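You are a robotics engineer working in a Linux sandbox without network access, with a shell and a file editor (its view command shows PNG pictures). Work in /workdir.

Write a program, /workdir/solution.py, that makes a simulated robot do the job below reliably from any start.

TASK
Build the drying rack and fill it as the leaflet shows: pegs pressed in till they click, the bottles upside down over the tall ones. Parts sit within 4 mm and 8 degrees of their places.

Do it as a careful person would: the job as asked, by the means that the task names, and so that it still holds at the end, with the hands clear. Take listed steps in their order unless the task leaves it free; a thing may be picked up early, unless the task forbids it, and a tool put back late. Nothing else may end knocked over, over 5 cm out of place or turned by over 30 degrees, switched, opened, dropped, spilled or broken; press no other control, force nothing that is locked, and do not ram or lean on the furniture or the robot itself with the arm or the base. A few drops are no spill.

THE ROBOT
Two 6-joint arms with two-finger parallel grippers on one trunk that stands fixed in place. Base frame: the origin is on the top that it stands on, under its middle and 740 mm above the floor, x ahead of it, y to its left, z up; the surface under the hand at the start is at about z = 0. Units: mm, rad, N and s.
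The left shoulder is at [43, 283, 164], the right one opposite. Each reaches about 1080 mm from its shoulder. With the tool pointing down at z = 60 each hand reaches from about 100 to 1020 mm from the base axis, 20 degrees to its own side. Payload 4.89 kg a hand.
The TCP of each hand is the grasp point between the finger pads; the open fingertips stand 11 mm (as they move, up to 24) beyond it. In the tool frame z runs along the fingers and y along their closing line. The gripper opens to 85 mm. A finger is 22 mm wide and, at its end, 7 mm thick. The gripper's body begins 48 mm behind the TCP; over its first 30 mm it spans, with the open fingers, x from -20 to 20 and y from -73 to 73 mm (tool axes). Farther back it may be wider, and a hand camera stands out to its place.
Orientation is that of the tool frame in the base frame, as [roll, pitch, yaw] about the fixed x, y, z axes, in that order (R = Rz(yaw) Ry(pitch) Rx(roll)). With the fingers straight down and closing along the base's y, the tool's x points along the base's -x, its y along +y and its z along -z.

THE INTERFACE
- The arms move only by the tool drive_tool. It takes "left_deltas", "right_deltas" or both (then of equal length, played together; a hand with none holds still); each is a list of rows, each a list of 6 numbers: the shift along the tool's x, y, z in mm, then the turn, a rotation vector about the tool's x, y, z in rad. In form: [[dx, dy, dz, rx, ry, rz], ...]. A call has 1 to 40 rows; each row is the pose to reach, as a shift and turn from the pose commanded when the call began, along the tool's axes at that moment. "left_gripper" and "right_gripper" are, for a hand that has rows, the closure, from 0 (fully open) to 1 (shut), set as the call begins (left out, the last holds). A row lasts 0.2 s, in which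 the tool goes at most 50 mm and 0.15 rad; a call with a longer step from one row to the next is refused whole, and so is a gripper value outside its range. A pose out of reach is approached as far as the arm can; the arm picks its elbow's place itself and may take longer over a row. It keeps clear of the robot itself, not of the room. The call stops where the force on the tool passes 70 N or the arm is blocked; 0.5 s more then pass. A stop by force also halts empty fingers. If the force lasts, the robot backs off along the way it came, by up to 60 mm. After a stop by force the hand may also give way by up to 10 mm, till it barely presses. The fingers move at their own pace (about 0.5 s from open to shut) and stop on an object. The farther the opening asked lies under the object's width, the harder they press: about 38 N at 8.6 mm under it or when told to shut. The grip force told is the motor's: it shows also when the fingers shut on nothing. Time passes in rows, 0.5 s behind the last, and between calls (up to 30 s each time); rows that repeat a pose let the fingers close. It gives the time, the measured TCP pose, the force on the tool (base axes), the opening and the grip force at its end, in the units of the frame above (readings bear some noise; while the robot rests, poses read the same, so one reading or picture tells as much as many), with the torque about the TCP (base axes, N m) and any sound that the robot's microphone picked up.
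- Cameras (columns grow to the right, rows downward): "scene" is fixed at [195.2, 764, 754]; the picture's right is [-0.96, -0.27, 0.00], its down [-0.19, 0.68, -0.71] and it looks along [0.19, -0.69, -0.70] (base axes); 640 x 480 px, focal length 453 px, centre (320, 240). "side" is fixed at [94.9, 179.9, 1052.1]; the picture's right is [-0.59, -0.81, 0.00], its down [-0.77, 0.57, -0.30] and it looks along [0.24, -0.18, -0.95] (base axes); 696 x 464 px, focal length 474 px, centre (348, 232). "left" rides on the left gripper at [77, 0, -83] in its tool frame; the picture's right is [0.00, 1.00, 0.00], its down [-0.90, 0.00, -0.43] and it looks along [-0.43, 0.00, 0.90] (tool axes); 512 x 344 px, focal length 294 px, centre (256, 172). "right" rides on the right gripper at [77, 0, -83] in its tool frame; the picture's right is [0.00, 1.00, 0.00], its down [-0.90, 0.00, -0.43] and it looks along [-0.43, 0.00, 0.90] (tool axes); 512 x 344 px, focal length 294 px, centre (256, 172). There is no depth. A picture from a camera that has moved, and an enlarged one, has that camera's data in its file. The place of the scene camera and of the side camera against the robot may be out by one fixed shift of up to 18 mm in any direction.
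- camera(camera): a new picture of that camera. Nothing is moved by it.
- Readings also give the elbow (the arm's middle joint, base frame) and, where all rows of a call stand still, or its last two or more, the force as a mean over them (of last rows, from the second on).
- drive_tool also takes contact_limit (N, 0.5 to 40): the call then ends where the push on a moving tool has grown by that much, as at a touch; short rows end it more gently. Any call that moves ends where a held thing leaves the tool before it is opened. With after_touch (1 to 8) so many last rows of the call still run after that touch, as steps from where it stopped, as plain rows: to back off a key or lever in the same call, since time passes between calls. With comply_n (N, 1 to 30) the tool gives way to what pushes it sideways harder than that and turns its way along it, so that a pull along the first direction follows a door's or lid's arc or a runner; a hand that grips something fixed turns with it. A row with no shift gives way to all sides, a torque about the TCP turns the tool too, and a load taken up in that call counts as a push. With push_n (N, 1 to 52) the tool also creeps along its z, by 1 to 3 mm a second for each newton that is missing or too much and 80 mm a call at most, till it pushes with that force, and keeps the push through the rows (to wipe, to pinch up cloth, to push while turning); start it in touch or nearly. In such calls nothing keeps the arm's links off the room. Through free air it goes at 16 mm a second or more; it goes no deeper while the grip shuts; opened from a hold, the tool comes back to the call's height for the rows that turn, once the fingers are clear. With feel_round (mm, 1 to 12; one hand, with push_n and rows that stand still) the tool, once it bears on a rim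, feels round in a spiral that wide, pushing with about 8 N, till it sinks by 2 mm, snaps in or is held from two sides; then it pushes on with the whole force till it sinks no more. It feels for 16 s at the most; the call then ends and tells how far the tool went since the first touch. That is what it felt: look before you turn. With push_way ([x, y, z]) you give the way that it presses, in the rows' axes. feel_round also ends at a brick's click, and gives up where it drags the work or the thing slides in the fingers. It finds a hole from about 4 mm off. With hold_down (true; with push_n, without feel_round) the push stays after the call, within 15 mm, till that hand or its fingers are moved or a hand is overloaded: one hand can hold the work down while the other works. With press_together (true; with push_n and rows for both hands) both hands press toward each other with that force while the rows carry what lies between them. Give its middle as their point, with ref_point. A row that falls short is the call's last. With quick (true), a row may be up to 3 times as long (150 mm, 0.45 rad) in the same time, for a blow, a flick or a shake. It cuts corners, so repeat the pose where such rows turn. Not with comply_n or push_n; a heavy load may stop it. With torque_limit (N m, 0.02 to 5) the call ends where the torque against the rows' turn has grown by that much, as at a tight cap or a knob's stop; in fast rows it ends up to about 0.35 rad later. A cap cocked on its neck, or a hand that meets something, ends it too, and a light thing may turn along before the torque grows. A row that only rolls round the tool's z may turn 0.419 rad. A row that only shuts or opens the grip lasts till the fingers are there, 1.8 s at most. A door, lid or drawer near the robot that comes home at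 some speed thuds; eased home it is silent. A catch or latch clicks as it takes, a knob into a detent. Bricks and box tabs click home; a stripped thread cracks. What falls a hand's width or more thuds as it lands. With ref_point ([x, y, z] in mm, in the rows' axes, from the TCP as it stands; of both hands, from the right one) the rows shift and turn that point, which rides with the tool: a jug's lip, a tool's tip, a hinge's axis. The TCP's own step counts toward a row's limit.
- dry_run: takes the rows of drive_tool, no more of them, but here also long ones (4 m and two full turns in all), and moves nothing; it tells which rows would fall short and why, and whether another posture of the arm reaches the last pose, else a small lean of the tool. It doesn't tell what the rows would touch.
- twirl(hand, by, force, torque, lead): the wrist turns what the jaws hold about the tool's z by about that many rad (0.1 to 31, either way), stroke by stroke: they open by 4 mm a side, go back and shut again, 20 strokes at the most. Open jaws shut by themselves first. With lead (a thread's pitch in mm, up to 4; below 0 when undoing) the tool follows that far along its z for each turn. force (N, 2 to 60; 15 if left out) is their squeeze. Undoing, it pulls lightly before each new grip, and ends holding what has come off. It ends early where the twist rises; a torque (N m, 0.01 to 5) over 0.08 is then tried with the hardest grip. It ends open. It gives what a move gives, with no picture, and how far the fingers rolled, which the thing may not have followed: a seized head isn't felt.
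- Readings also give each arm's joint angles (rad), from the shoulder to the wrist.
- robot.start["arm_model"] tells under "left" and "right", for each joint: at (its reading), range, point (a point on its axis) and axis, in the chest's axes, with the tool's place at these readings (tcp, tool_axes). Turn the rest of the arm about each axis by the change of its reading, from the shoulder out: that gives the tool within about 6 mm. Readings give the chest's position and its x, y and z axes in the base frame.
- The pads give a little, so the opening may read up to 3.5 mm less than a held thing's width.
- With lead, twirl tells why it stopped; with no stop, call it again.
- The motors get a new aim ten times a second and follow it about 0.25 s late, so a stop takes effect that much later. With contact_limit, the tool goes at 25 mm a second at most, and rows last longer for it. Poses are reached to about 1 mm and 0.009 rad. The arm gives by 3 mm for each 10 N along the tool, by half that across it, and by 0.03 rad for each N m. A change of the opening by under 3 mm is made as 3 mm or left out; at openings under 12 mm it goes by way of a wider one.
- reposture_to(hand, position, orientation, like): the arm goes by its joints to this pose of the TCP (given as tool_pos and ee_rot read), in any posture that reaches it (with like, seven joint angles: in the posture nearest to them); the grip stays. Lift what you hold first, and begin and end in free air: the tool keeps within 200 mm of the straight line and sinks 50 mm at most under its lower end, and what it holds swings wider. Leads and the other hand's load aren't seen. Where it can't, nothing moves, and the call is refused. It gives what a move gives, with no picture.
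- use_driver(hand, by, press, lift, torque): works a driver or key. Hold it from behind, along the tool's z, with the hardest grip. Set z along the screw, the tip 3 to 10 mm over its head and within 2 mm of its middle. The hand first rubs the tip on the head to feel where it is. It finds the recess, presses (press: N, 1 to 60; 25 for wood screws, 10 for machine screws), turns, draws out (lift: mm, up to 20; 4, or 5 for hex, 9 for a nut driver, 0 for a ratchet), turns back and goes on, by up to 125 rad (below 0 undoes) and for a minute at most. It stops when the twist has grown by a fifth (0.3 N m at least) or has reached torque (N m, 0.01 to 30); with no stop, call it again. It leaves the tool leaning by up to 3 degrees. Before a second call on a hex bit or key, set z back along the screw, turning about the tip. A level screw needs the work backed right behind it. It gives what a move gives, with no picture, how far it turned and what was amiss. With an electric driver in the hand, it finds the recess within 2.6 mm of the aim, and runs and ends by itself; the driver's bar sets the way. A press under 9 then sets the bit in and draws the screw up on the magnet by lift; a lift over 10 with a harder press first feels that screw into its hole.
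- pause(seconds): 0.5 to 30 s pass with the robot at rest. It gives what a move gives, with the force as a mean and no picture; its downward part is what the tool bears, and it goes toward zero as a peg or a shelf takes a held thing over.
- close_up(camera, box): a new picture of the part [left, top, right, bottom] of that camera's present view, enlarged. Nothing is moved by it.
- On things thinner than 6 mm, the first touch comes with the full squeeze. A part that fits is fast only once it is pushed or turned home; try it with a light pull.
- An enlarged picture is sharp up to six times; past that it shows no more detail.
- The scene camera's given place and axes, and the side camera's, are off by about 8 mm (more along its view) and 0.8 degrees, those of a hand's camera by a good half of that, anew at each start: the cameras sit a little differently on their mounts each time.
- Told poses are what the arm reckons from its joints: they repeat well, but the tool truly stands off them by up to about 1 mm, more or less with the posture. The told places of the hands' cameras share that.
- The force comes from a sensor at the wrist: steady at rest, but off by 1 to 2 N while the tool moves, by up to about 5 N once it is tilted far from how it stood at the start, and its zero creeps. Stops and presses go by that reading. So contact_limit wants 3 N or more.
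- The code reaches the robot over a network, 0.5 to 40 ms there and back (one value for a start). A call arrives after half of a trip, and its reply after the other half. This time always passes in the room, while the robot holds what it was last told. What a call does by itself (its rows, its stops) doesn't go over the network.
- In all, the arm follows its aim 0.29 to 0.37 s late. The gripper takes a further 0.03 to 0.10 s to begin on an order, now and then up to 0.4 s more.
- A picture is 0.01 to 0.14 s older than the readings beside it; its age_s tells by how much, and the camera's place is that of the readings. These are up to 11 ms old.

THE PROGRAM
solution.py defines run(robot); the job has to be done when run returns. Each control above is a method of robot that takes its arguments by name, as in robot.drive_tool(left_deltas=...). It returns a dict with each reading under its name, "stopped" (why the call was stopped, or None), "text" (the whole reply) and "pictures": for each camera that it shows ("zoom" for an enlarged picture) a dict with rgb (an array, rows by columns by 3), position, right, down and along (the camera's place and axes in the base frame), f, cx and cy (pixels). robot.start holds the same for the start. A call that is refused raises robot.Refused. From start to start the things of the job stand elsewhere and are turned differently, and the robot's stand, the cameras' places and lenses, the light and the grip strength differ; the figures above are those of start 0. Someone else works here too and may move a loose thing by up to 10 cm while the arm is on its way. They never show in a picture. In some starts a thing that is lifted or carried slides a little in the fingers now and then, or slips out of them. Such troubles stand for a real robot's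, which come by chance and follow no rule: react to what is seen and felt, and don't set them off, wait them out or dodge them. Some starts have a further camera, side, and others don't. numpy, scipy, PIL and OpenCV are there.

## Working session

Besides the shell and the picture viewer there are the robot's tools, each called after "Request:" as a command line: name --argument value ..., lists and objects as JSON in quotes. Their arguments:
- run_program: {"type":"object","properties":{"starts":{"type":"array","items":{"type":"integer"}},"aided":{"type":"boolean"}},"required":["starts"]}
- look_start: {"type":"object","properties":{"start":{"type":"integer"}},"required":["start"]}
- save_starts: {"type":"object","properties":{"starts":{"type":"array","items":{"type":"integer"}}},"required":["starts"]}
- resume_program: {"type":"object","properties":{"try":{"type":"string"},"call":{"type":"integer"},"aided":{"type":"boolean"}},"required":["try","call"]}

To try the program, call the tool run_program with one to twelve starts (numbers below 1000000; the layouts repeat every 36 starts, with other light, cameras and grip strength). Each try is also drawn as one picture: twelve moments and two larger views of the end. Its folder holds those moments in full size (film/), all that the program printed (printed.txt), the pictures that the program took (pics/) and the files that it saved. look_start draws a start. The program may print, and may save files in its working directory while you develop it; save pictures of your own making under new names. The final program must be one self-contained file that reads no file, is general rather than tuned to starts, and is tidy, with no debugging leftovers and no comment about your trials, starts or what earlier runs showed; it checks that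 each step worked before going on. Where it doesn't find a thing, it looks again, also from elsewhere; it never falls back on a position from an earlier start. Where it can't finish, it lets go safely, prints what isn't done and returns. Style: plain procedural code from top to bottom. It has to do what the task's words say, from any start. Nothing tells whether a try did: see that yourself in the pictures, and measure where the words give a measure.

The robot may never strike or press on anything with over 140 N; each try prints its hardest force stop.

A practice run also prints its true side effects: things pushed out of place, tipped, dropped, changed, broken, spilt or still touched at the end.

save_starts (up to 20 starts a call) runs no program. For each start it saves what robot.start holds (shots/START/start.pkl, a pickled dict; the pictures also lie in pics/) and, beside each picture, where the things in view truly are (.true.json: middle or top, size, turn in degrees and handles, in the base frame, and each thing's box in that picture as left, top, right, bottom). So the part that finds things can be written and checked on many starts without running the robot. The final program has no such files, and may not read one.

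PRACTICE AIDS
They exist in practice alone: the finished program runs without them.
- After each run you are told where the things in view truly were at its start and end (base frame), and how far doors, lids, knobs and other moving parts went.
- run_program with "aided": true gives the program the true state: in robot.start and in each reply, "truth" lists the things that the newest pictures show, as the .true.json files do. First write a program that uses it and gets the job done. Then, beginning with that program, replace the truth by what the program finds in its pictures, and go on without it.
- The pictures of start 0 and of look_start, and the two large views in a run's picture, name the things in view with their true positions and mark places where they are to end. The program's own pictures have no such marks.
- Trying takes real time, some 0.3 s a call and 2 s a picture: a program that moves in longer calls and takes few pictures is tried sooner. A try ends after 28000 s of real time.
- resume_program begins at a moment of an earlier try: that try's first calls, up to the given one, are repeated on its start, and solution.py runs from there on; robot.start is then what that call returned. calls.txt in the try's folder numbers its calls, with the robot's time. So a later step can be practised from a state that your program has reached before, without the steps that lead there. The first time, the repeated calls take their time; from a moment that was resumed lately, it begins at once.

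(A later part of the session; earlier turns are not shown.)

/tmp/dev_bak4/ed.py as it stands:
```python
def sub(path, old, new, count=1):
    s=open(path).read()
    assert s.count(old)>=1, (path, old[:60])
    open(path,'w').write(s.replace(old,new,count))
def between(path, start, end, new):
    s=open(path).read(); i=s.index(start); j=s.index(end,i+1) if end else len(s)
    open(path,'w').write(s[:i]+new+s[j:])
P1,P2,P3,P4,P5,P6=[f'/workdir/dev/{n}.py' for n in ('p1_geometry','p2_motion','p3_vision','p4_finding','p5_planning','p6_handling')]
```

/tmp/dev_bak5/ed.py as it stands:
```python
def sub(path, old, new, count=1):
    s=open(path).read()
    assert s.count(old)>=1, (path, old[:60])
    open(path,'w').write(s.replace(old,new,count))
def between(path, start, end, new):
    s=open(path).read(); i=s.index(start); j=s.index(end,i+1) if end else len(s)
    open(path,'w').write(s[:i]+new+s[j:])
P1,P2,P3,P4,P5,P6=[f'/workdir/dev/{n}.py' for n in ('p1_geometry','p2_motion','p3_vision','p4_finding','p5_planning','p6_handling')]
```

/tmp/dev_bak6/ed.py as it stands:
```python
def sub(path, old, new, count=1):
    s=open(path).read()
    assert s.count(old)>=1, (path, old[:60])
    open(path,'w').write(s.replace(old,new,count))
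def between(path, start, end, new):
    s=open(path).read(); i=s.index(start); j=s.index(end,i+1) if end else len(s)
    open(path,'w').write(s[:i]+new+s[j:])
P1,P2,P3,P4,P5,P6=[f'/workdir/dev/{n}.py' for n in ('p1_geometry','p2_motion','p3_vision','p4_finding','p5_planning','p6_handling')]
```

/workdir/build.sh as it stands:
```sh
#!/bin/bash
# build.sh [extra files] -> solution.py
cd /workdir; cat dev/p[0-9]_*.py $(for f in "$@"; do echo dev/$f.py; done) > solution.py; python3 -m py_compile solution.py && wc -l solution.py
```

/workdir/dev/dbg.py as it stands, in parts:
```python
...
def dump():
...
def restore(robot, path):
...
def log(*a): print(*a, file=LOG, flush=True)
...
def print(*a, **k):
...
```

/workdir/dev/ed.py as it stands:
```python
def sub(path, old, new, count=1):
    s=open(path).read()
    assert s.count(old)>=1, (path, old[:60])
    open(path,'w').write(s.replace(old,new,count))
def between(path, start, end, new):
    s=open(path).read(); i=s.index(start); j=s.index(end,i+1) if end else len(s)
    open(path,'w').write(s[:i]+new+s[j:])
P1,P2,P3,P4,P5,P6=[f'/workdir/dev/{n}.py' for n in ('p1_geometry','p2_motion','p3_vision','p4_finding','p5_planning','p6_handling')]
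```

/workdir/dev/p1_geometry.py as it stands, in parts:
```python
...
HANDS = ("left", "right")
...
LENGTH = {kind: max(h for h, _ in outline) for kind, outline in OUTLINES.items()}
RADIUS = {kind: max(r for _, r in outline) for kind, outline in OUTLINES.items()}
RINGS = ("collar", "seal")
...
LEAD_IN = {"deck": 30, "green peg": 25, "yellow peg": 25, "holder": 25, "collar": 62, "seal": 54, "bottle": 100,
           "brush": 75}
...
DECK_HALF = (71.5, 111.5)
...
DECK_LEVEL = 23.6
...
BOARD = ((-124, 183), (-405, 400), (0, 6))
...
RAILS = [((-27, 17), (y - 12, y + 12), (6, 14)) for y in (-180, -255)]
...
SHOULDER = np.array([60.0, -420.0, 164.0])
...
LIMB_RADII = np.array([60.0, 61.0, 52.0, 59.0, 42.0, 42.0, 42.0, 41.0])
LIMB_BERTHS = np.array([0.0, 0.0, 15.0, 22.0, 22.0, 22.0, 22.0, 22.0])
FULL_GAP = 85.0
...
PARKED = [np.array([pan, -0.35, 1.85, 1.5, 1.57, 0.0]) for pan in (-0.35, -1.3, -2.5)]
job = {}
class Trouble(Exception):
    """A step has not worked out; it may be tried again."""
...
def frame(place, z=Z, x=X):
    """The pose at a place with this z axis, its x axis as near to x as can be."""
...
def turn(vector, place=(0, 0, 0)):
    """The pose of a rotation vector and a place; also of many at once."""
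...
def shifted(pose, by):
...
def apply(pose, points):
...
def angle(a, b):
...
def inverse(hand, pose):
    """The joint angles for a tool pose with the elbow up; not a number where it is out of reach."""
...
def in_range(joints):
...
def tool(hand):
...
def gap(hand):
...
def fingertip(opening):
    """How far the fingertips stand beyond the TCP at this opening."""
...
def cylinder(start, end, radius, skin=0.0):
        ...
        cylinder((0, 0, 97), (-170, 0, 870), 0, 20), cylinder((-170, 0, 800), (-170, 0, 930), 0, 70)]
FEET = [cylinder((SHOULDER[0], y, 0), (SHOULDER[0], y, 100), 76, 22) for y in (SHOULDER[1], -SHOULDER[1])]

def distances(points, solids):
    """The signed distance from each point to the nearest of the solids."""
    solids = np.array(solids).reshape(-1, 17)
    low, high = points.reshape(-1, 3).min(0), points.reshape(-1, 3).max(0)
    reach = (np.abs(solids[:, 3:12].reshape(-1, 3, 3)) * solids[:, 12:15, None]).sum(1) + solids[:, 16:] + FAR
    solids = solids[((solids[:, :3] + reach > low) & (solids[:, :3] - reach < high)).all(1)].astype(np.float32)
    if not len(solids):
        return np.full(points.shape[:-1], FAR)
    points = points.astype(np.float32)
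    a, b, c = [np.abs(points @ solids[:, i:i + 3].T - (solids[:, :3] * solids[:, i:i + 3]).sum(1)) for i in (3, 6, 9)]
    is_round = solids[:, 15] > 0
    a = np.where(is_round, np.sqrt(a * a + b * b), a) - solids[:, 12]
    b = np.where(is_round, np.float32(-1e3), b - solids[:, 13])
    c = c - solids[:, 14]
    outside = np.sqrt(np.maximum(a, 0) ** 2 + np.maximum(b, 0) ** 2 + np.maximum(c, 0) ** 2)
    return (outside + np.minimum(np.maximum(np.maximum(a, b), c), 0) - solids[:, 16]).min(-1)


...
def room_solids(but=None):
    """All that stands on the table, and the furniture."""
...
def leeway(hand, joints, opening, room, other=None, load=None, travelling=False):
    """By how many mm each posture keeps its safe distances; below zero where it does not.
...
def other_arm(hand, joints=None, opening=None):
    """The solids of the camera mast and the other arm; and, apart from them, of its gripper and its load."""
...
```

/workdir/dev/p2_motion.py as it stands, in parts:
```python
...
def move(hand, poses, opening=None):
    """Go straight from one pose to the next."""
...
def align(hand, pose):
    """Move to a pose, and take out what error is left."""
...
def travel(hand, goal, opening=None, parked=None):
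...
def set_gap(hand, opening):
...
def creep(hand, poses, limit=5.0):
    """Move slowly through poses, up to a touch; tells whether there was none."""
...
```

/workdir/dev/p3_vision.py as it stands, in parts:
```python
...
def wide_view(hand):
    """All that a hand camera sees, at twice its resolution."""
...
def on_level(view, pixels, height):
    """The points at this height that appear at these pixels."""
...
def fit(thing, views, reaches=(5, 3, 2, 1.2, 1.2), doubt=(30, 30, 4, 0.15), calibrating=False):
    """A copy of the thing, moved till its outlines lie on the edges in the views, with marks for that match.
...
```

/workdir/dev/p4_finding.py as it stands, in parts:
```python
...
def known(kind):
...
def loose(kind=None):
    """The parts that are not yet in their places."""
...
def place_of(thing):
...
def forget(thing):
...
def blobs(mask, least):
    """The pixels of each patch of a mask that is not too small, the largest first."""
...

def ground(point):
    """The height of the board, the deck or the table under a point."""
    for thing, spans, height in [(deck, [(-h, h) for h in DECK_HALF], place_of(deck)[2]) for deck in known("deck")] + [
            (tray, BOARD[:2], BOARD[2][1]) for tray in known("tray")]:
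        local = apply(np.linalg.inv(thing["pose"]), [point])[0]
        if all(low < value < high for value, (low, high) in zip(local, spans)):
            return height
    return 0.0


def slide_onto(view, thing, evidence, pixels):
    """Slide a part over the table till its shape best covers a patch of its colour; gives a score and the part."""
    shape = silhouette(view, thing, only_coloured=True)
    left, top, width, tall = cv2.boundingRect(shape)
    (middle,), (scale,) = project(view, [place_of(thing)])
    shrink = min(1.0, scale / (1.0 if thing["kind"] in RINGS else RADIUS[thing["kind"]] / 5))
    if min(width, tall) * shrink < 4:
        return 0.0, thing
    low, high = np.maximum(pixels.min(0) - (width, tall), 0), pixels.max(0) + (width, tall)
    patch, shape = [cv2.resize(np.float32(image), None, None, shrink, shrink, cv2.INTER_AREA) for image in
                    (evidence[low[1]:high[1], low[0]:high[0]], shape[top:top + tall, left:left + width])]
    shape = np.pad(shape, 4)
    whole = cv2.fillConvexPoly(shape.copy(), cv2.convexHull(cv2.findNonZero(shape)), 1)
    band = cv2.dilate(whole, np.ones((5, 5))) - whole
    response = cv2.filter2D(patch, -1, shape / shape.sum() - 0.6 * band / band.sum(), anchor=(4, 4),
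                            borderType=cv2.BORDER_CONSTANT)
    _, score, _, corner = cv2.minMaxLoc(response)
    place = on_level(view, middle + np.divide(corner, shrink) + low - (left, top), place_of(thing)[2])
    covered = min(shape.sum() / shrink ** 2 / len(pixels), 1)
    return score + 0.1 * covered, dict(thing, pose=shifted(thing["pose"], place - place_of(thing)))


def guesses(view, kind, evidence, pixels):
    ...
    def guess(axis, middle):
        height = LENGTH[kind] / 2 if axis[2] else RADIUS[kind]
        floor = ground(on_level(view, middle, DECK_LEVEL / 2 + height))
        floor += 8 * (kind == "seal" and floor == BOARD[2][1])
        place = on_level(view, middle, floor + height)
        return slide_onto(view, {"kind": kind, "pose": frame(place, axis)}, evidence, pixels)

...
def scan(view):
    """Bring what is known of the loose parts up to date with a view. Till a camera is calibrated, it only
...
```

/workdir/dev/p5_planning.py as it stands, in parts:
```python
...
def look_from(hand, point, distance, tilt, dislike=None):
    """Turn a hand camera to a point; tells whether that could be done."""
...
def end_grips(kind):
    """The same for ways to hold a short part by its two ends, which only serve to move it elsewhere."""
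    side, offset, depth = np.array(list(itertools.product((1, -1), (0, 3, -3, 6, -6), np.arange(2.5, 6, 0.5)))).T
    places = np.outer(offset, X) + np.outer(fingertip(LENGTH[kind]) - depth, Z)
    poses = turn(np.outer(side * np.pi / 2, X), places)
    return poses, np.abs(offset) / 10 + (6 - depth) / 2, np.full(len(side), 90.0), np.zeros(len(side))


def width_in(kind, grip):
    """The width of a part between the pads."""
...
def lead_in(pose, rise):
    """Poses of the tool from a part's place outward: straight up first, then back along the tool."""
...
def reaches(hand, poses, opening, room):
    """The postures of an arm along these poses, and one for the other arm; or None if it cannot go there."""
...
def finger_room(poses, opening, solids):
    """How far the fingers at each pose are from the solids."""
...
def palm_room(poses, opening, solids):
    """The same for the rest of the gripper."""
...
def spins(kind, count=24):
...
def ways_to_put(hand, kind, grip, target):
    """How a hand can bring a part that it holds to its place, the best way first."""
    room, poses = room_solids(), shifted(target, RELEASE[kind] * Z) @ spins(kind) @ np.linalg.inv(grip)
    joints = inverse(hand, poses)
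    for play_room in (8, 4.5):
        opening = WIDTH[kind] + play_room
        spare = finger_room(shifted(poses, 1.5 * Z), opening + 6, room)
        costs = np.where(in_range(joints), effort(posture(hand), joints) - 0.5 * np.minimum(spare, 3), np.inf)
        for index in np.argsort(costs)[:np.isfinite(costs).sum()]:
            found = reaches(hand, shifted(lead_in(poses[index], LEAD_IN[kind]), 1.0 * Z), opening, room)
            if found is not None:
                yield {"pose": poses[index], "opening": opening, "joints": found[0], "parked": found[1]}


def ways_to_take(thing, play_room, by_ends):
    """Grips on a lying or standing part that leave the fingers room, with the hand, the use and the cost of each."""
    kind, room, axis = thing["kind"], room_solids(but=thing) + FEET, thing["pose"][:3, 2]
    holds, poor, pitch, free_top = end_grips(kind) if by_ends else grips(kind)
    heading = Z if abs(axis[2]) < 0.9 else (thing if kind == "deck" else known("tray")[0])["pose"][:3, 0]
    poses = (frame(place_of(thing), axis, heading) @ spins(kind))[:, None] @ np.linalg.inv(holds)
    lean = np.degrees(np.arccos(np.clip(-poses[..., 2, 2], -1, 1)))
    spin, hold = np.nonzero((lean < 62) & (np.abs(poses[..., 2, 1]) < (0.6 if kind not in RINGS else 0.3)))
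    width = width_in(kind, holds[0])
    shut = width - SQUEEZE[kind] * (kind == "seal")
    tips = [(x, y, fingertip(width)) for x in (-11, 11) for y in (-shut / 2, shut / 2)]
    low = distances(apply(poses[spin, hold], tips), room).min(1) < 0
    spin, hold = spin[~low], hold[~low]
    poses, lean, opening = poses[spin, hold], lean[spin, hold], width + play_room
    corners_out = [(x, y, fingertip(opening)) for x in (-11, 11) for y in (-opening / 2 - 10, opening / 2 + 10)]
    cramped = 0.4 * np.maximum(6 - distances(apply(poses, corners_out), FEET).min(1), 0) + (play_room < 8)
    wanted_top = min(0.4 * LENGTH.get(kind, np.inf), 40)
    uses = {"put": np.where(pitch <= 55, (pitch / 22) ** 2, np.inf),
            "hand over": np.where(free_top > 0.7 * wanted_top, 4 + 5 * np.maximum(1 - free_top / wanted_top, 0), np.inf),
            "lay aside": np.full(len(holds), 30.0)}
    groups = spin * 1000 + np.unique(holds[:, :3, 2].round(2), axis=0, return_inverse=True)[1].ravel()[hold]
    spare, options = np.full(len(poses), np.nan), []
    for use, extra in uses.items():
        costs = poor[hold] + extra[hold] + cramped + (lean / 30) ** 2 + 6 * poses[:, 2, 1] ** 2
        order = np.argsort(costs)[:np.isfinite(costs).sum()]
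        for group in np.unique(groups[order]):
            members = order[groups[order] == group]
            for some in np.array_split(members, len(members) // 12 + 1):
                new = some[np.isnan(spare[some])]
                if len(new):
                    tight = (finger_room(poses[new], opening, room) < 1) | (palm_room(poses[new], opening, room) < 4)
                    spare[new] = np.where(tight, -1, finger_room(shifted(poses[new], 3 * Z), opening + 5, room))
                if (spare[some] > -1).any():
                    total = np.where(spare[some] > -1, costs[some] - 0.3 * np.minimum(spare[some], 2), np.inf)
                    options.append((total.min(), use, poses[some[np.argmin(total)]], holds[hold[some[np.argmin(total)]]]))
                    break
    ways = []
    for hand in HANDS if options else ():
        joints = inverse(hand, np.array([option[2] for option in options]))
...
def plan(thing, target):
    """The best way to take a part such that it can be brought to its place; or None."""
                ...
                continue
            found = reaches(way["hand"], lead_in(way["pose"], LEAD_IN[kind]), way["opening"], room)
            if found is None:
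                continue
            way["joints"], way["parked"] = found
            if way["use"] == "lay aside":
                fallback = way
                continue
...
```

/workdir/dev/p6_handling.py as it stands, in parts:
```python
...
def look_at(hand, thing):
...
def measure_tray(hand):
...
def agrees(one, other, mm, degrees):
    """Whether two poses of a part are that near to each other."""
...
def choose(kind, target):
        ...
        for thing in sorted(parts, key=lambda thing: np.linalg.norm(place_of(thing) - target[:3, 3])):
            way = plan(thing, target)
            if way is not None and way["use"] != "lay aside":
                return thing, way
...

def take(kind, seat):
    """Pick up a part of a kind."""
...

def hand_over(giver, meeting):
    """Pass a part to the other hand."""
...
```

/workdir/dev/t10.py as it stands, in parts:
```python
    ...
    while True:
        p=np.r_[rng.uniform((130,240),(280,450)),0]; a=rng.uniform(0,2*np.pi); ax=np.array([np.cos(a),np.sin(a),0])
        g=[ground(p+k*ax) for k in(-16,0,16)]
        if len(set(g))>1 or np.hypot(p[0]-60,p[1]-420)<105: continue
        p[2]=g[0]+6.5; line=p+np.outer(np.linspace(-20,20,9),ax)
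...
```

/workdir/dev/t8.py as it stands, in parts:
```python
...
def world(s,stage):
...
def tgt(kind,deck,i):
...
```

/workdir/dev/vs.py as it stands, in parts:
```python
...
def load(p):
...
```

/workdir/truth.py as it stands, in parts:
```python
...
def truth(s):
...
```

```bash
cd /workdir && python3 - <<'E'
exec(open('dev/ed.py').read())
sub(P1,'''FEET = [cylinder((SHOULDER[0], y, 0), (SHOULDER[0], y, 100), 76, 22) for y in (SHOULDER[1], -SHOULDER[1])]''',
'''FEET = [cylinder((SHOULDER[0], y, low), (SHOULDER[0], y, high), radius, 10)
        for y in (SHOULDER[1], -SHOULDER[1]) for low, high, radius in ((0, 100, 73), (37, 85, 96))]''')
sub(P1,'''points.reshape(-1, 3).min(0), points.reshape(-1, 3).max(0)''','''points.reshape(-1, 3).min(0, initial=np.inf), points.reshape(-1, 3).max(0, initial=-np.inf)''')
sub(P1,'LIMB_BERTHS = np.array([0.0, 0.0,','LIMB_BERTHS = np.array([2.0, 2.0,')
sub(P5,'''            found = reaches(way["hand"], lead_in(way["pose"], LEAD_IN[kind]), way["opening"], room)
            if found is None:
                continue
            way["joints"], way["parked"] = found
''','''            for way["rise"] in (LEAD_IN[kind], 4) if distances(way["pose"][None, :3, 3], FEET) < 40 else (LEAD_IN[kind],):
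                found = reaches(way["hand"], lead_in(way["pose"], way["rise"]), way["opening"], room)
                if found is not None:
                    break
            else:
                continue
            way["joints"], way["parked"] = found
''')
s=open(P6).read()
i=s.index('def take('); j=s.index('def hand_over(')
s=s[:i]+s[i:j].replace('LEAD_IN[kind]','way["rise"]')+s[j:]
open(P6,'w').write(s)
E
cat dev/e9.py | head -60; sed -i 's/np.hypot(p\[0\]-60,p\[1\]-420)<105/not 98<np.hypot(p[0]-60,p[1]-420)<135/' dev/t10.py; sed -i 's/rng.uniform((130,240),(280,450))/rng.uniform((100,280),(200,520))/' dev/t10.py; time python3 dev/t10.py 1 1 40
```

```text
def run(robot):
    restore(robot, '/workdir/runs/016_start24/cp_4.pkl')
    job['things'] = [t for t in job['things'] if is_on_table(place_of(t))]
    hand = 'right'
    def locate(near):
        look_from(hand, near, 230, 25); scan(wide_view(hand))
        look_from(hand, near, 200, 0); scan(wide_view(hand))
        return min(loose('seal'), key=lambda t: np.linalg.norm(place_of(t) - near))
    def test(thing, beyond, gaps, touch=False):
        for g in gaps:
            pose = frame(place_of(thing) + (fingertip(39) - beyond) * Z, -Z, -X)
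            move(hand, [shifted(pose, 30 * Z)], 47); align(hand, shifted(pose, 30 * Z))
            creep(hand, [pose], 3)
            z0 = tool(hand)[2, 3]
            set_gap(hand, g); f0 = job['now'][hand + '_grip_force']; z1 = tool(hand)[2, 3]
            note_grip(hand, thing); look_at(hand, thing)
            move(hand, [shifted(pose, 10 * Z)])
            for _ in range(2): move(hand, [shifted(pose, 10 * Z + 20 * X), shifted(pose, 10 * Z)])
            job['now'] = job['robot'].pause(seconds=15)
            v = look_at(hand, held(hand)); found = fit(held(hand), [v], (4, 2, 1.2), (2, 2, 2, .05))
            log(f"beyond {beyond} tip-z {z0 - fingertip(47):.1f} {z1 - fingertip(g):.1f} ring-z {place_of(thing)[2]:.1f} ask {g} gap {gap(hand)} grip {f0} {job['now'][hand + '_grip_force']} v{v['id']} m{found['match']:.2f} {diff(held(hand), found)}")
            job['load'][hand] = None
            creep(hand, [pose], 3); set_gap(hand, 47); move(hand, [shifted(pose, 60 * Z)])
            found = fit(thing, [look_at(hand, thing)], (6, 4, 2, 1.2), (6, 6, .3, .01)); log('   after', diff(thing, found), found['match'].round(2)); thing.update(found)
    try:
        thing = locate(np.array([315, -200, 17.]))
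        pose = frame(place_of(thing) + 130 * Z, -Z, -X); travel(hand, inverse(hand, pose), 47)
        test(thing, 7, (37, 34, 31, 27))
        test(thing, 4.5, (37, 34, 31))
        pose = frame(place_of(thing) + (fingertip(39) - 7) * Z, -Z, -X)
        creep(hand, [pose]); set_gap(hand, 34); move(hand, [shifted(pose, 40 * Z), shifted(pose, 40 * Z + (0, -37, 0)), shifted(pose, 40 * Z + (-45, -37, 0))])
        creep(hand, [shifted(pose, (-45, -37, -12))], 3); set_gap(hand, 47); move(hand, [shifted(tool(hand), 60 * Z)])
        thing['pose'] = shifted(thing['pose'], (-45, -37, -8))
        found = fit(thing, [look_at(hand, thing)], (6, 4, 2, 1.2), (6, 6, .3, .01)); log('   dropped', diff(thing, found), found['match'].round(2)); thing.update(found)
        test(thing, 5, (39, 37, 34, 31, 27))
    finally:
        dump()
17 NONE [175.35 409.15   6.5 ] [-0.48  0.88  0.  ] r 116.0 tray [320.  80.   0.] 0.5s
5 NONE [158.65 481.52   6.5 ] [-0.15 -0.99  0.  ] r 116.0 tray [320. -20.   0.] 0.4s
14 NONE [130.35 519.77   6.5 ] [-0.08  1.    0.  ] r 122.0 tray [320. -20.   0.] 0.4s
30 NONE [112.76 333.4    6.5 ] [-0.92 -0.38  0.  ] r 101.0 tray [320. -20.   0.] 0.5s
12 NONE [167.47 416.94   6.5 ] [0.54 0.84 0.  ] r 108.0 tray [320.  80.   0.] 0.4s
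0 NONE [167.03 446.29   6.5 ] [0.52 0.86 0.  ] r 110.0 tray [320.  80.   0.] 0.4s
0 NONE [105.22 330.74   6.5 ] [0.65 0.76 0.  ] r 100.0 tray [320.  80.   0.] 0.5s
5 NONE [119.67 338.44   6.5 ] [-1.    0.04  0.  ] r 101.0 tray [320. -20.   0.] 0.4s
33 NONE [147.72 372.6    6.5 ] [-0.75 -0.66  0.  ] r 100.0 tray [320.  80.   0.] 0.5s
7 NONE [163.95 372.16  12.5 ] [ 1.   -0.08  0.  ] r 114.0 tray [270. -20.   0.] 0.6s
14 NONE [151.35 342.57   6.5 ] [-0.78  0.63  0.  ] r 120.0 tray [320. -20.   0.] 0.5s
19 NONE [175.72 355.     6.5 ] [-0.64  0.77  0.  ] r 133.0 tray [320. -20.   0.] 0.4s
32 NONE [153.86 493.06   6.5 ] [-0.1  -0.99  0.  ] r 119.0 tray [320.  30.   0.] 0.5s
Counter({'NONE': 13, 'put': 11, 'lay aside ends': 8, 'hand over': 8})
real	0m26.826s
user	0m25.421s
sys	0m0.819s
```

```bash
cd /workdir && cat > dev/t11.py <<'E'
__name__='x'; exec(open('/workdir/dev/t8.py').read())
for s,p,ax in [(19,[175.72,355,6.5],[-.64,.77,0]),(14,[151.35,342.57,6.5],[-.78,.63,0]),(17,[175.35,409.15,6.5],[-.48,.88,0]),(5,[158.65,481.52,6.5],[-.15,-.99,0]),(7,[163.95,372.16,12.5],[1,-.08,0]),(12,[167.47,416.94,6.5],[.54,.84,0]),(32,[153.86,493.06,6.5],[-.1,-.99,0])]:
    world(s,0); deck=known('deck')[0]['pose']
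    for t in known('yellow peg'): forget(t)
    t={'kind':'yellow peg','pose':frame(p,ax),'views':[]}; job['things'].append(t); room=room_solids(but=t)
    w=plan(t,tgt('yellow peg',deck,0)); print(s,p,ax,w and (w['use'],w['hand'],angle(w['pose'][:3,2],-Z).round(),w['grip'][:3,3],w['rise']), [(x['kind'],place_of(x)) for x in loose() if x is not t and np.linalg.norm(place_of(x)-p)<80])
    if w: continue
    for ends in (False,True):
        best=[]
        for w in ways_to_take(t,4.5,ends):
            if w['use']!='lay aside': continue
            J=inverse(w['hand'],lead_in(w['pose'],4))
            if in_range(J).all():
                f=leeway(w['hand'],J,w['opening'],room).min(0); o=max(leeway(w['hand'],J,w['opening'],[],other_arm(w['hand'],q))[:,2:4].min() for q in PARKED)
                best.append((min(*f[:2],o).round(1),w['hand'],f[:2],o.round(1),angle(w['pose'][:3,2],-Z).round(),w['grip'][:3,3]))
        best.sort(key=lambda b:-b[0]); print('  ',ends,len(best),*best[:3],sep='\n      ')
E
python3 dev/t11.py x 1 2>&1 | sed 's/np.float64//g; s/np.float32//g; s/array//g'
```

```text
19 [175.72, 355, 6.5] [-0.64, 0.77, 0] None [('collar', ([186., 386.,  12.]))]
  
      False
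      0
  
      True
      0
14 [151.35, 342.57, 6.5] [-0.78, 0.63, 0] None [('collar', ([179., 365.,  12.]))]
  
      False
      0
  
      True
      0
17 [175.35, 409.15, 6.5] [-0.48, 0.88, 0] None []
  
      False
      0
  
      True
      0
5 [158.65, 481.52, 6.5] [-0.15, -0.99, 0] None []
  
      False
      2
      ((-17.3), 'left', ([  0.8 , -17.26]), (47.0), (45.0), ([ 0.  ,  0.  , 28.19]))
      ((-39.6), 'left', ([  0.27, -39.59]), (47.0), (35.0), ([ 4.91,  0.  , 28.64]))
  
      True
      0
7 [163.95, 372.16, 12.5] [1, -0.08, 0] None []
  
      False
      0
  
      True
      0
12 [167.47, 416.94, 6.5] [0.54, 0.84, 0] None []
  
      False
      0
  
      True
      0
32 [153.86, 493.06, 6.5] [-0.1, -0.99, 0] None []
  
      False
      4
      ((-16.8), 'left', ([  0.8, -16.8]), (47.0), (45.0), ([-4.24,  0.  , 23.95]))
      ((-23.8), 'left', ([  0.21, -23.79]), (47.0), (25.0), ([-8.16,  0.  , 27.  ]))
      ((-39.6), 'left', ([  0.27, -39.64]), (47.0), (35.0), ([ 0.  ,  0.  , 25.19]))
  
      True
      0
```

```bash
cd /workdir && cat > /tmp/a.py <<'E'
__name__='x'; exec(open('/workdir/dev/t8.py').read())
for s,p,ax in [(7,[163.95,372.16,12.5],[1,-.08,0]),(17,[175.35,409.15,6.5],[-.48,.88,0]),(5,[158.65,481.52,6.5],[-.15,-.99,0])]:
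    world(s,0); deck=known('deck')[0]['pose']
    for t in known('yellow peg'): forget(t)
    t={'kind':'yellow peg','pose':frame(p,ax),'views':[]}; job['things'].append(t); room=room_solids(but=t)
    print(s,[(x['kind'],place_of(x)) for x in loose() if x is not t and np.linalg.norm(place_of(x)-p)<150])
    for ends in (False,True):
        holds=(end_grips if ends else grips)('yellow peg')[0]; op=width_in('yellow peg',holds[0])+4.5
        P=((frame(place_of(t),ax,Z)@spins('x',48))[:,None]@np.linalg.inv(holds)).reshape(-1,4,4)
        lean=np.degrees(np.arccos(-P[:,2,2].clip(-1,1))); ok=(lean<75)&(np.abs(P[:,2,1])<.75); P=P[ok]; print(ends,len(P),end=' ')
        a=finger_room(P,op,room)>1; print('fing',a.sum(),end=' '); P=P[a]
        a=finger_room(P,op,FEET)>1; print('fingfeet',a.sum(),end=' '); P=P[a]
        a=palm_room(P,op,room)>4; print('palm',a.sum(),end=' '); P=P[a]
        a=palm_room(P,op,FEET)>1; print('palmfeet',a.sum(),end=' '); P=P[a]
        for h in HANDS:
            J=inverse(h,P); a=in_range(J); print(h,a.sum(),end=' ')
            if a.any():
                f=leeway(h,J[a],op,room,other_arm(h,PARKED[2])).min(1); print((f>0).sum(),np.degrees(np.arccos(-P[a][f>0][:,2,2])).round()[:8],end=' ')
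        print()
E
python3 /tmp/a.py
```

```text
7 []
False 45198 fing 728 fingfeet 40 palm 40 palmfeet 18 left 12 3 [36. 36. 36.] right 18 7 [36. 36. 36. 36. 26. 26. 26.] 
True 1400 fing 352 fingfeet 0 palm 0 palmfeet 0 left 0 right 0 
17 [('collar', array([299., 455.,  15.]))]
False 45198 fing 404 fingfeet 2 palm 1 palmfeet 0 left 0 right 0 
True 1400 fing 44 fingfeet 0 palm 0 palmfeet 0 left 0 right 0 
5 []
False 45198 fing 660 fingfeet 58 palm 58 palmfeet 18 left 14 0 [] right 0 
True 1400 fing 334 fingfeet 6 palm 1 palmfeet 1 left 1 1 [60.] right 0 
```

```bash
cd /workdir && cat > dev/ypegs.py <<'E'
# yellow pegs of each layout from the fixed cameras -> dev/ypegs.pkl
exec(open('/workdir/dev/off.py').read())
from truth import truth
import json
OUT={}
for s in range(36):
    st=pickle.load(open(f'/workdir/shots/{s}/start.pkl','rb')); T=[np.array(t['centre']) for t in truth(s) if 'yellow' in t['name']]; found=[]
    for cam in ('scene','side'):
        if cam not in st['pictures']: continue
        p=st['pictures'][cam]; rgb=cv2.resize(p['rgb'],None,fx=3,fy=3,interpolation=cv2.INTER_CUBIC)
        v={'hand':'left','rgb':rgb,'mount':frame(p['position'],p['along'],p['right']),'f':p['f']*3,'centre':np.array([p['cx'],p['cy']])*3-.5,'maps':{},'smooth':rgb.astype(np.float32)}
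        r,g,b=cv2.split(v['smooth']); m=((r+g-2*b)/(r+g+b+12)>.55)&((r-g)/(r+g+b+12)<.14)&(r>=g*1.02)
        c=[]
        for px in blobs(m,150):
            P=on_level(v,px,10)[:,:2]; mid=P.mean(0); w,U=np.linalg.eigh(np.cov((P-mid).T))
            if 33<np.sqrt(12*w[1])<60 and np.sqrt(12*w[0])<22 and mid[1]>100: c.append((mid,U[:,1]))
        d=[min((t[:2]-m_ for m_,_ in c),key=np.linalg.norm) for t in T] if c else []
        d=[x for x in d if np.linalg.norm(x)<30]
        if d:
            for m_,a in c:
                m_=m_+np.median(d,0)
                if all(np.linalg.norm(m_-f[0])>14 for f in found): found.append((m_,a))
    res=[]
    for t in T:
        k=[f for f in found if np.linalg.norm(f[0]-t[:2])<14]; res.append((t,k[0][1] if k else None))
    res+=[(np.r_[f[0],np.nan],f[1]) for f in found if all(np.linalg.norm(f[0]-t[:2])>=14 for t in T)]
    OUT[s]=res; print(s,len(res),[(p.round().tolist(),a if a is None else a.round(2).tolist(),int(np.hypot(p[0]-60,p[1]-420))) for p,a in res if np.hypot(p[0]-60,p[1]-420)<140 or a is None])
pickle.dump(OUT,open('/workdir/dev/ypegs.pkl','wb'))
E
python3 dev/ypegs.py; grep -h "plan yellow" runs/024_start12/log.txt | tail -2; grep -h "plan yellow" runs/024_start0/log.txt | cut -c1-150 | tail -12
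```

```text
0 4 [([140.0, 319.0, 6.0], [-0.32, 0.95], 128), ([177.0, 404.0, 6.0], [0.17, 0.99], 118)]
1 4 []
2 4 [([177.0, 388.0, 8.0], [-0.93, -0.38], 121)]
3 5 [([167.0, 348.0, 6.0], [0.32, 0.95], 128), ([174.0, 281.0, 6.0], None, 179), ([237.0, 321.0, 12.0], None, 202), ([162.0, 413.0, nan], [-0.92, -0.38], 102)]
4 3 [([212.0, 398.0, 12.0], None, 153), ([272.0, 428.0, 12.0], None, 212)]
5 3 [([172.0, 366.0, 6.0], None, 124), ([262.0, 347.0, 12.0], None, 214)]
6 4 [([196.0, 399.0, 12.0], [-0.95, -0.32], 137)]
7 4 [([116.0, 321.0, 6.0], [-0.94, 0.35], 113)]
8 3 []
9 4 [([167.0, 382.0, 6.0], None, 113)]
10 3 [([168.0, 265.0, 6.0], None, 188)]
11 4 []
12 4 [([163.0, 388.0, 6.0], [0.0, 1.0], 107)]
13 4 [([161.0, 371.0, 6.0], None, 112)]
14 3 []
15 4 []
16 3 []
17 4 [([178.0, 358.0, 8.0], [-0.98, -0.22], 133)]
18 3 [([164.0, 358.0, 6.0], [0.5, 0.87], 121)]
19 3 []
20 4 []
21 4 []
22 4 [([167.0, 347.0, 6.0], None, 129)]
23 4 [([172.0, 558.0, 6.0], None, 177)]
24 4 []
25 3 []
26 4 []
27 4 [([147.0, 321.0, 12.0], [-0.45, 0.89], 131)]
28 4 [([200.0, 369.0, 12.0], None, 149)]
29 3 [([129.0, 299.0, 6.0], [0.61, 0.79], 139)]
30 4 []
31 6 []
32 4 []
33 4 [([169.0, 463.0, 6.0], None, 117), ([183.0, 384.0, 10.0], None, 128)]
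34 4 []
35 3 [([255.0, 358.0, 12.0], None, 204)]
  plan yellow peg [164.16 389.1    6.38] z[-0.07 -1.   -0.01] m0.86: None
  plan yellow peg [163.63 387.12   5.8 ] z[-0.04 -1.   -0.03] m0.82: None
  plan yellow peg [233.07 456.79  12.45] z[ 0.83 -0.56  0.03] m0.81: left lay aside lean 45 pitch 90 grip [-6.    0.   18.71] open 56
  plan yellow peg [231.96 457.43  11.66] z[ 0.84 -0.54 -0.01] m0.86: left lay aside lean 45 pitch 90 grip [-6.    0.   18.71] open 56
  plan yellow peg [157.98 493.42   5.05] z[ 0.13  0.99 -0.1 ] m0.87: None
  plan yellow peg [231.88 457.11  11.37] z[ 0.84 -0.54  0.01] m0.89: None
  plan yellow peg [158.   493.18   5.26] z[ 0.13  0.99 -0.07] m0.75: None
  plan yellow peg [232.47 456.85  12.43] z[ 0.83 -0.56 -0.06] m0.82: left hand over lean 28 pitch 65 grip [-19.03   0.    14.32] open 21.0
  plan yellow peg [232.   457.21  13.01] z[ 0.82 -0.57 -0.06] m0.82: left hand over lean 28 pitch 65 grip [-19.03   0.    13.32] open 21.0
  plan yellow peg [158.14 492.99   6.97] z[0.16 0.99 0.01] m0.85: None
  plan yellow peg [158.25 492.67   6.01] z[ 0.14  0.99 -0.01] m0.92: None
  plan yellow peg [157.76 492.89   5.11] z[ 0.15  0.99 -0.03] m0.87: None
  plan yellow peg [158.44 492.51   6.73] z[0.16 0.98 0.08] m0.77: None
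  plan yellow peg [158.49 493.56   5.95] z[ 0.14  0.98 -0.1 ] m0.89: None
```

```bash
cd /workdir && grep -h "plan yellow" runs/021_start3/log.txt | cut -c1-100 | sort -u -k4,4 | head -8; python3 - <<'E'
exec(open('dev/ed.py').read())
sub(P1,'((0, 100, 73), (37, 85, 96))','((0, 100, 73), (39, 85, 95))')
sub(P5,'''    side, offset, depth = np.array(list(itertools.product((1, -1), (0, 3, -3, 6, -6), np.arange(2.5, 6, 0.5)))).T''',
'''    side, offset, depth = np.array(list(itertools.product((1, -1), np.arange(-9, 10, 1.5), np.arange(1.5, 8, 0.5)))).T''')
sub(P5,'np.abs(offset) / 10 + (6 - depth) / 2,','(offset / 7) ** 2 + np.abs(6 - depth) / 2,')
sub(P5,'''    poses = (frame(place_of(thing), axis, heading) @ spins(kind))[:, None] @ np.linalg.inv(holds)
    lean = np.degrees(np.arccos(np.clip(-poses[..., 2, 2], -1, 1)))
    spin, hold = np.nonzero((lean < 62) & (''','''    is_cornered = distances(thing["pose"][None, :3, 3], FEET)[0] < 50
    poses = frame(place_of(thing), axis, heading) @ spins(kind, 72 if is_cornered else 24)
    poses = poses[:, None] @ np.linalg.inv(holds)
    lean = np.degrees(np.arccos(np.clip(-poses[..., 2, 2], -1, 1)))
    spin, hold = np.nonzero((lean < (72 if is_cornered else 62)) & (''')
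sub(P5,'''    kind, room, axis = thing["kind"], room_solids(but=thing) + FEET,''','''    kind, room, axis = thing["kind"], room_solids(but=thing),''')
sub(P5,'''                    tight = (finger_room(poses[new], opening, room) < 1) | (palm_room(poses[new], opening, room) < 4)
''','''                    tight = np.min([finger_room(poses[new], opening, room + FEET), palm_room(poses[new], opening, FEET),
                                    palm_room(poses[new], opening, room) - 3], 0) < 1
''')
sub(P5,'''    low = distances(apply(poses[spin, hold], tips), room).min(1) < 0''','''    low = distances(apply(poses[spin, hold], tips), room + FEET).min(1) < 0''')
sub(P5,'''    corners_out = [(x, y, fingertip(opening)) for x in (-11, 11) for y in (-opening / 2 - 10, opening / 2 + 10)]
    cramped = 0.4 * np.maximum(6 - distances(apply(poses, corners_out), FEET).min(1), 0) + (play_room < 8)
''','''    cramped = (play_room < 8) + (0.4 * np.maximum(6 - finger_room(poses, opening, FEET), 0) if is_cornered else 0)
''')
E
cat > dev/t11.py <<'E'
__name__='x'; exec(open('/workdir/dev/t8.py').read())
for s,p,ax in [(0,[177,404,6.5],[.17,.99,0]),(0,[158,493,6.5],[.15,.99,0]),(0,[140,319,6.5],[-.32,.95,0]),(2,[177,388,8],[.93,.38,.1]),(3,[162,413,6.5],[.92,.38,0]),(7,[116,321,6.5],[-.94,.35,0]),(9,[167.8,382.3,6.5],[.21,.98,0]),(12,[163.5,388,6.5],[.04,1,0]),(13,[161,371.5,6.5],[.85,-.53,0]),(18,[164,358,6.5],[.5,.87,0]),(17,[175.35,409.15,6.5],[-.48,.88,0]),(7,[163.95,372.16,12.5],[1,-.08,0]),(12,[167.47,416.94,6.5],[.54,.84,0])]:
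  for sg in (1,-1):
    world(s,0); deck=known('deck')[0]['pose']
    for t in known('yellow peg'): forget(t)
    t={'kind':'yellow peg','pose':frame(p,sg*np.array(ax)),'views':[]}; job['things'].append(t); room=room_solids(but=t); t0=time.time()
    w=plan(t,tgt('yellow peg',deck,0)); print(s,p,sg,w and (w['use'],w['hand'],int(angle(w['pose'][:3,2],-Z)),w['grip'][:3,3],w['opening'],w['rise'],finger_room(w['pose'][None],w['opening'],FEET)),f'{time.time()-t0:.1f}s')
E
python3 dev/t11.py x 1 2>&1 | sed 's/np.float64//g; s/np.float32//g; s/array//g; s/, dtype=float32//'
```

```text
  plan yellow peg [113.77 300.1    3.53] z[0.55 0.83 0.04] m0.71: None
  plan yellow peg [113.99 302.03   4.44] z[0.61 0.79 0.09] m0.67: None
  plan yellow peg [114.62 301.27   4.65] z[0.55 0.84 0.  ] m0.84: right lay aside lean 25 pitch 115 
  plan yellow peg [114.7  301.43   5.1 ] z[ 0.55  0.84 -0.01] m0.86: right hand over lean 24 pitch 1
  plan yellow peg [115.21 301.25   5.62] z[0.56 0.83 0.01] m0.77: right lay aside lean 26 pitch 115 
  plan yellow peg [115.38 300.17   4.57] z[0.52 0.84 0.13] m0.87: None
  plan yellow peg [138.24  24.76   5.47] z[-0.55 -0.83 -0.01] m0.88: left hand over lean 1 pitch 90 
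  plan yellow peg [138.72  24.65   6.21] z[-0.54 -0.84  0.  ] m0.87: left hand over lean 0 pitch 90 
0 [177, 404, 6.5] 1 ('lay aside', 'left', 29, ([ 6.  ,  0.  , 16.71]), 56, 4, ([11.67])) 2.3s
0 [177, 404, 6.5] -1 ('lay aside', 'left', 30, ([ 6.  ,  0.  , 16.71]), 56, 4, ([11.67])) 2.3s
0 [158, 493, 6.5] 1 None 2.2s
0 [158, 493, 6.5] -1 None 2.2s
0 [140, 319, 6.5] 1 ('hand over', 'right', 12, ([-5.87,  0.  , 22.44]), 21.0, 25, ([20.4])) 1.9s
0 [140, 319, 6.5] -1 ('hand over', 'right', 11, ([ 8.8 ,  0.  , 19.32]), 21.0, 4, ([5.97])) 2.0s
2 [177, 388, 8] 1 ('put', 'left', 54, ([-1.5,  0. , 25.6]), 21.0, 25, ([12.4])) 2.6s
2 [177, 388, 8] -1 ('hand over', 'left', 39, ([ 0.  ,  0.  , 26.19]), 21.0, 4, ([11.77])) 2.7s
3 [162, 413, 6.5] 1 ('put', 'left', 44, ([-2.12,  0.  , 30.32]), 21.0, 4, ([5.02])) 1.0s
3 [162, 413, 6.5] -1 ('hand over', 'left', 44, ([-2.12,  0.  , 30.32]), 21.0, 4, ([5.02])) 1.3s
7 [116, 321, 6.5] 1 ('hand over', 'right', 24, ([-5.44,  0.  , 25.73]), 21.0, 4, ([5.05])) 1.6s
7 [116, 321, 6.5] -1 ('put', 'right', 45, ([ 0.  ,  0.  , 28.19]), 21.0, 4, ([7.36])) 1.4s
9 [167.8, 382.3, 6.5] 1 ('lay aside', 'right', 19, ([ 3.  ,  0.  , 17.21]), 56, 4, ([5.79])) 2.0s
9 [167.8, 382.3, 6.5] -1 ('lay aside', 'right', 19, ([ 3.  ,  0.  , 17.21]), 56, 4, ([5.79])) 2.1s
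12 [163.5, 388, 6.5] 1 ('lay aside', 'left', 44, ([-4.5 ,  0.  , 18.71]), 56, 4, ([5.15])) 2.1s
12 [163.5, 388, 6.5] -1 ('lay aside', 'left', 44, ([-4.5 ,  0.  , 18.71]), 56, 4, ([5.15])) 2.2s
13 [161, 371.5, 6.5] 1 ('put', 'left', 45, ([-6.36,  0.  , 21.83]), 21.0, 4, ([7.27])) 1.4s
13 [161, 371.5, 6.5] -1 ('hand over', 'right', 24, ([-5.44,  0.  , 25.73]), 21.0, 25, ([13.05])) 1.7s
18 [164, 358, 6.5] 1 ('lay aside', 'right', 14, ([ 3.  ,  0.  , 16.71]), 56, 25, ([12.99])) 2.2s
18 [164, 358, 6.5] -1 ('lay aside', 'right', 14, ([ 3.  ,  0.  , 16.71]), 56, 25, ([12.99])) 2.2s
17 [175.35, 409.15, 6.5] 1 ('hand over', 'left', 44, ([-2.12,  0.  , 26.07]), 17.5, 4, ([3.96])) 2.1s
17 [175.35, 409.15, 6.5] -1 ('put', 'left', 45, ([-2.12,  0.  , 26.07]), 17.5, 4, ([3.96])) 1.5s
7 [163.95, 372.16, 12.5] 1 ('put', 'left', 45, ([-4.24,  0.  , 23.95]), 21.0, 4, ([5.84])) 1.8s
7 [163.95, 372.16, 12.5] -1 ('hand over', 'left', 45, ([-2.12,  0.  , 26.07]), 21.0, 4, ([8.14])) 2.3s
12 [167.47, 416.94, 6.5] 1 None 2.1s
12 [167.47, 416.94, 6.5] -1 None 2.1s
```

```bash
cd /workdir && python3 - <<'E'
exec(open('dev/ed.py').read())
between(P4,'def ground(point):','def slide_onto(','''def ground(point):
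    """The height of the deck, a rail, the board or the table under a point."""
    floors = [(deck, [(-h, h) for h in DECK_HALF], place_of(deck)[2]) for deck in known("deck")]
    floors += [(tray, spans[:2], spans[2][1]) for tray in known("tray") for spans in RAILS + [BOARD]]
    for thing, spans, height in floors:
        local = apply(np.linalg.inv(thing["pose"]), [point])[0]
        if all(low < value < high for value, (low, high) in zip(local, spans)):
            return height
    return 0.0


def settle(thing):
    """Take the noise out of the pose of a lying peg or a flat ring, where the views allow that it rests level."""
    kind, axis = thing["kind"], thing["pose"][:3, 2]
    if thing["views"] and (abs(axis[2]) > 0.98 if kind in RINGS else "peg" in kind and abs(axis[2]) < 0.2):
        height, axis = (LENGTH[kind] / 2, axis[2] * Z) if kind in RINGS else (RADIUS[kind], axis * (1, 1, 0))
        pose = frame(np.r_[place_of(thing)[:2], ground(place_of(thing)) + height], axis)
        resting = fit(dict(thing, pose=pose), thing["views"], (3, 2, 1.2), (5, 5, 0.05, 0.001))
        ends = apply(resting["pose"], np.outer((-0.4, 0.4), LENGTH[kind] * Z))
        if (agrees(thing, resting, 5, 12) and resting["match"] > thing["match"] - 0.08
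                and (kind in RINGS or distances(ends, job["fixtures"]).min() > 3)):
            thing.update(resting)


''')
sub(P4,'''        floor = ground(on_level(view, middle, DECK_LEVEL / 2 + height))
        floor += 8 * (kind == "seal" and floor == BOARD[2][1])
''','''        floor = ground(on_level(view, middle, DECK_LEVEL / 2 + height))
''')
sub(P6,'''            way = plan(thing, target)
''','''            settle(thing)
            way = plan(thing, target)
''')
E
cat > dev/e9.py <<'E'
def run(robot):
    restore(robot, '/workdir/runs/024_start6/cp_10.pkl')
    hand = 'right'; measure_tray(hand); rail = apply(known('tray')[0]['pose'], [(-5, -180, 17)])[0]; rail[2] = 17; log('rail', rail)
    def locate():
        for t in loose('seal'): forget(t)
        for d, tilt in ((330, 0), (220, 25)):
            look_from(hand, rail, d, tilt); scan(wide_view(hand))
        return min(loose('seal'), key=lambda t: np.linalg.norm(place_of(t) - rail))
    thing = None
    try:
        trials = [(d, o, a) for _ in range(2) for d, o, a in ((2.3, 0, 27), (5, 0, 27), (8, 0, 27), (5, 2.5, 27), (8, 2.5, 27), (8, 0, 30), (5, 0, 30), (2.3, 2.5, 27), (1.2, 0, 27), (2.3, 0, 24), (8, -2.5, 27), (8, 2.5, 30))]
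        for depth, off, ask in trials:
            if thing is None:
                thing = locate(); settle(thing)
                travel(hand, inverse(hand, frame(place_of(thing) + 130 * Z, -Z, -X)), 47.4)
            p = place_of(thing).copy(); on_rail = p[2] > 14 and abs(p[0] - rail[0]) < 8
            if not on_rail: depth, off, ask = 2.3, 0, 27
            pose = frame(p + (fingertip(39.4) - depth) * Z + off * Y, -Z, -X)
            move(hand, [shifted(pose, 30 * Z)], 47.4); align(hand, shifted(pose, 30 * Z))
            creep(hand, [pose], 5)
            set_gap(hand, ask); n = job['now']; s = f"depth {depth} off {off} ask {ask} at {p - rail} err {(tool(hand) - pose)[:3, 3]} gap {gap(hand)} grip {n[hand + '_grip_force']} F {n[hand + '_contact_force']}"
            home = frame(rail + (fingertip(39.4) - min(depth, 8)) * Z, -Z, -X)
            try:
                move(hand, [shifted(pose, 110 * Z)]); s += f" up {job['now'][hand + '_grip_force']}"
                if job['now'][hand + '_grip_force'] < 1: raise Trouble('lost')
                move(hand, [shifted(home, 110 * Z + (40, -60, 60)) @ turn(1.2 * Z), shifted(home, 110 * Z)])
                job['now'] = job['robot'].pause(seconds=10)
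                move(hand, [shifted(home, 20 * Z)]); s += f" end {job['now'][hand + '_grip_force']}"
                if job['now'][hand + '_grip_force'] < 1: raise Trouble('lost')
                align(hand, shifted(home, 20 * Z)); creep(hand, [shifted(home, 1 * Z)], 4); set_gap(hand, 47.4); move(hand, [shifted(home, 50 * Z)])
                t = dict(thing, pose=frame(rail)); thing = fit(t, [look_at(hand, t)], (6, 4, 2, 1.2), (6, 6, .05, .001)); s += f" m{thing['match']:.2f}"
                if thing['match'] < .6: thing = None
            except Trouble as e:
                s += f' LOST z {tool(hand)[2, 3]:.0f}'; thing = None; move(hand, [shifted(tool(hand), 40 * Z)], 47.4)
            log('TRIAL', s)
    finally:
        dump()
E
./build.sh dbg e9
```

```text
2056 solution.py
```

Request:
resume_program --try "024_start6" --call 698 --aided true

```text
start 6: the program ran to its end; ended at 1755 s after 411 calls; force stops 0; side effects: none; picture: runs/027_start6/film.png
truly, at the start (base frame, mm): white peg deck middle [410.0, 300.0, 24.0], turned -90.0 degrees; small blue bottle middle [486.0, 21.0, 62.0], turned 96.0 degrees; small blue bottle middle [385.0, -228.0, 62.0], turned -174.0 degrees; small blue bottle middle [423.0, -437.0, 21.0], turned -171.0 degrees; black collar middle [281.0, 375.0, 15.0], turned -173.0 degrees; orange seal middle [315.0, -150.0, 17.0], turned -90.0 degrees; black collar middle [185.0, 30.0, 13.0], turned 143.0 degrees; orange seal middle [315.0, -225.0, 17.0], turned -90.0 degrees; teal brush holder middle [126.0, -244.0, 31.0], turned -91.0 degrees; pink neck brush middle [382.0, -305.0, 70.0], turned -90.0 degrees; tall green peg middle [230.0, -140.0, 51.0], turned -90.0 degrees; tall green peg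 middle [230.0, -195.0, 51.0], turned -90.0 degrees; tall green peg middle [230.0, -250.0, 51.0], turned -90.0 degrees; short yellow peg middle [236.0, 320.0, 12.0], turned -60.0 degrees; short yellow peg middle [196.0, 399.0, 12.0], turned 107.0 degrees; short yellow peg middle [228.0, 367.0, 12.0], turned 61.0 degrees
truly, at the end (base frame, mm): white peg deck middle [322.0, 27.0, 36.0], turned -89.0 degrees; small blue bottle middle [487.0, 19.0, 62.0], turned 96.0 degrees; small blue bottle middle [386.0, -230.0, 62.0], turned -174.0 degrees; small blue bottle middle [423.0, -437.0, 21.0], turned -171.0 degrees; black collar middle [278.0, 55.0, 32.0], turned 128.0 degrees; orange seal middle [319.0, -150.0, 17.0], turned -109.0 degrees; black collar middle [280.0, 108.0, 32.0], turned 160.0 degrees; orange seal middle [316.0, -227.0, 17.0], turned -90.0 degrees; teal brush holder middle [363.0, -57.0, 54.0], turned -60.0 degrees; pink neck brush middle [383.0, -307.0, 70.0], turned -90.0 degrees; tall green peg middle [362.0, 54.0, 67.0], turned -77.0 degrees; tall green peg middle [362.0, -4.0, 67.0], turned -60.0 degrees; short yellow peg middle [281.0, 0.0, 48.0], turned -61.0 degrees; short yellow peg middle [280.0, 54.0, 48.0], turned -131.0 degrees; short yellow peg middle [281.0, -54.0, 48.0], turned -8.0 degrees; short yellow peg middle [279.0, 108.0, 48.0], turned -8.0 degrees
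```

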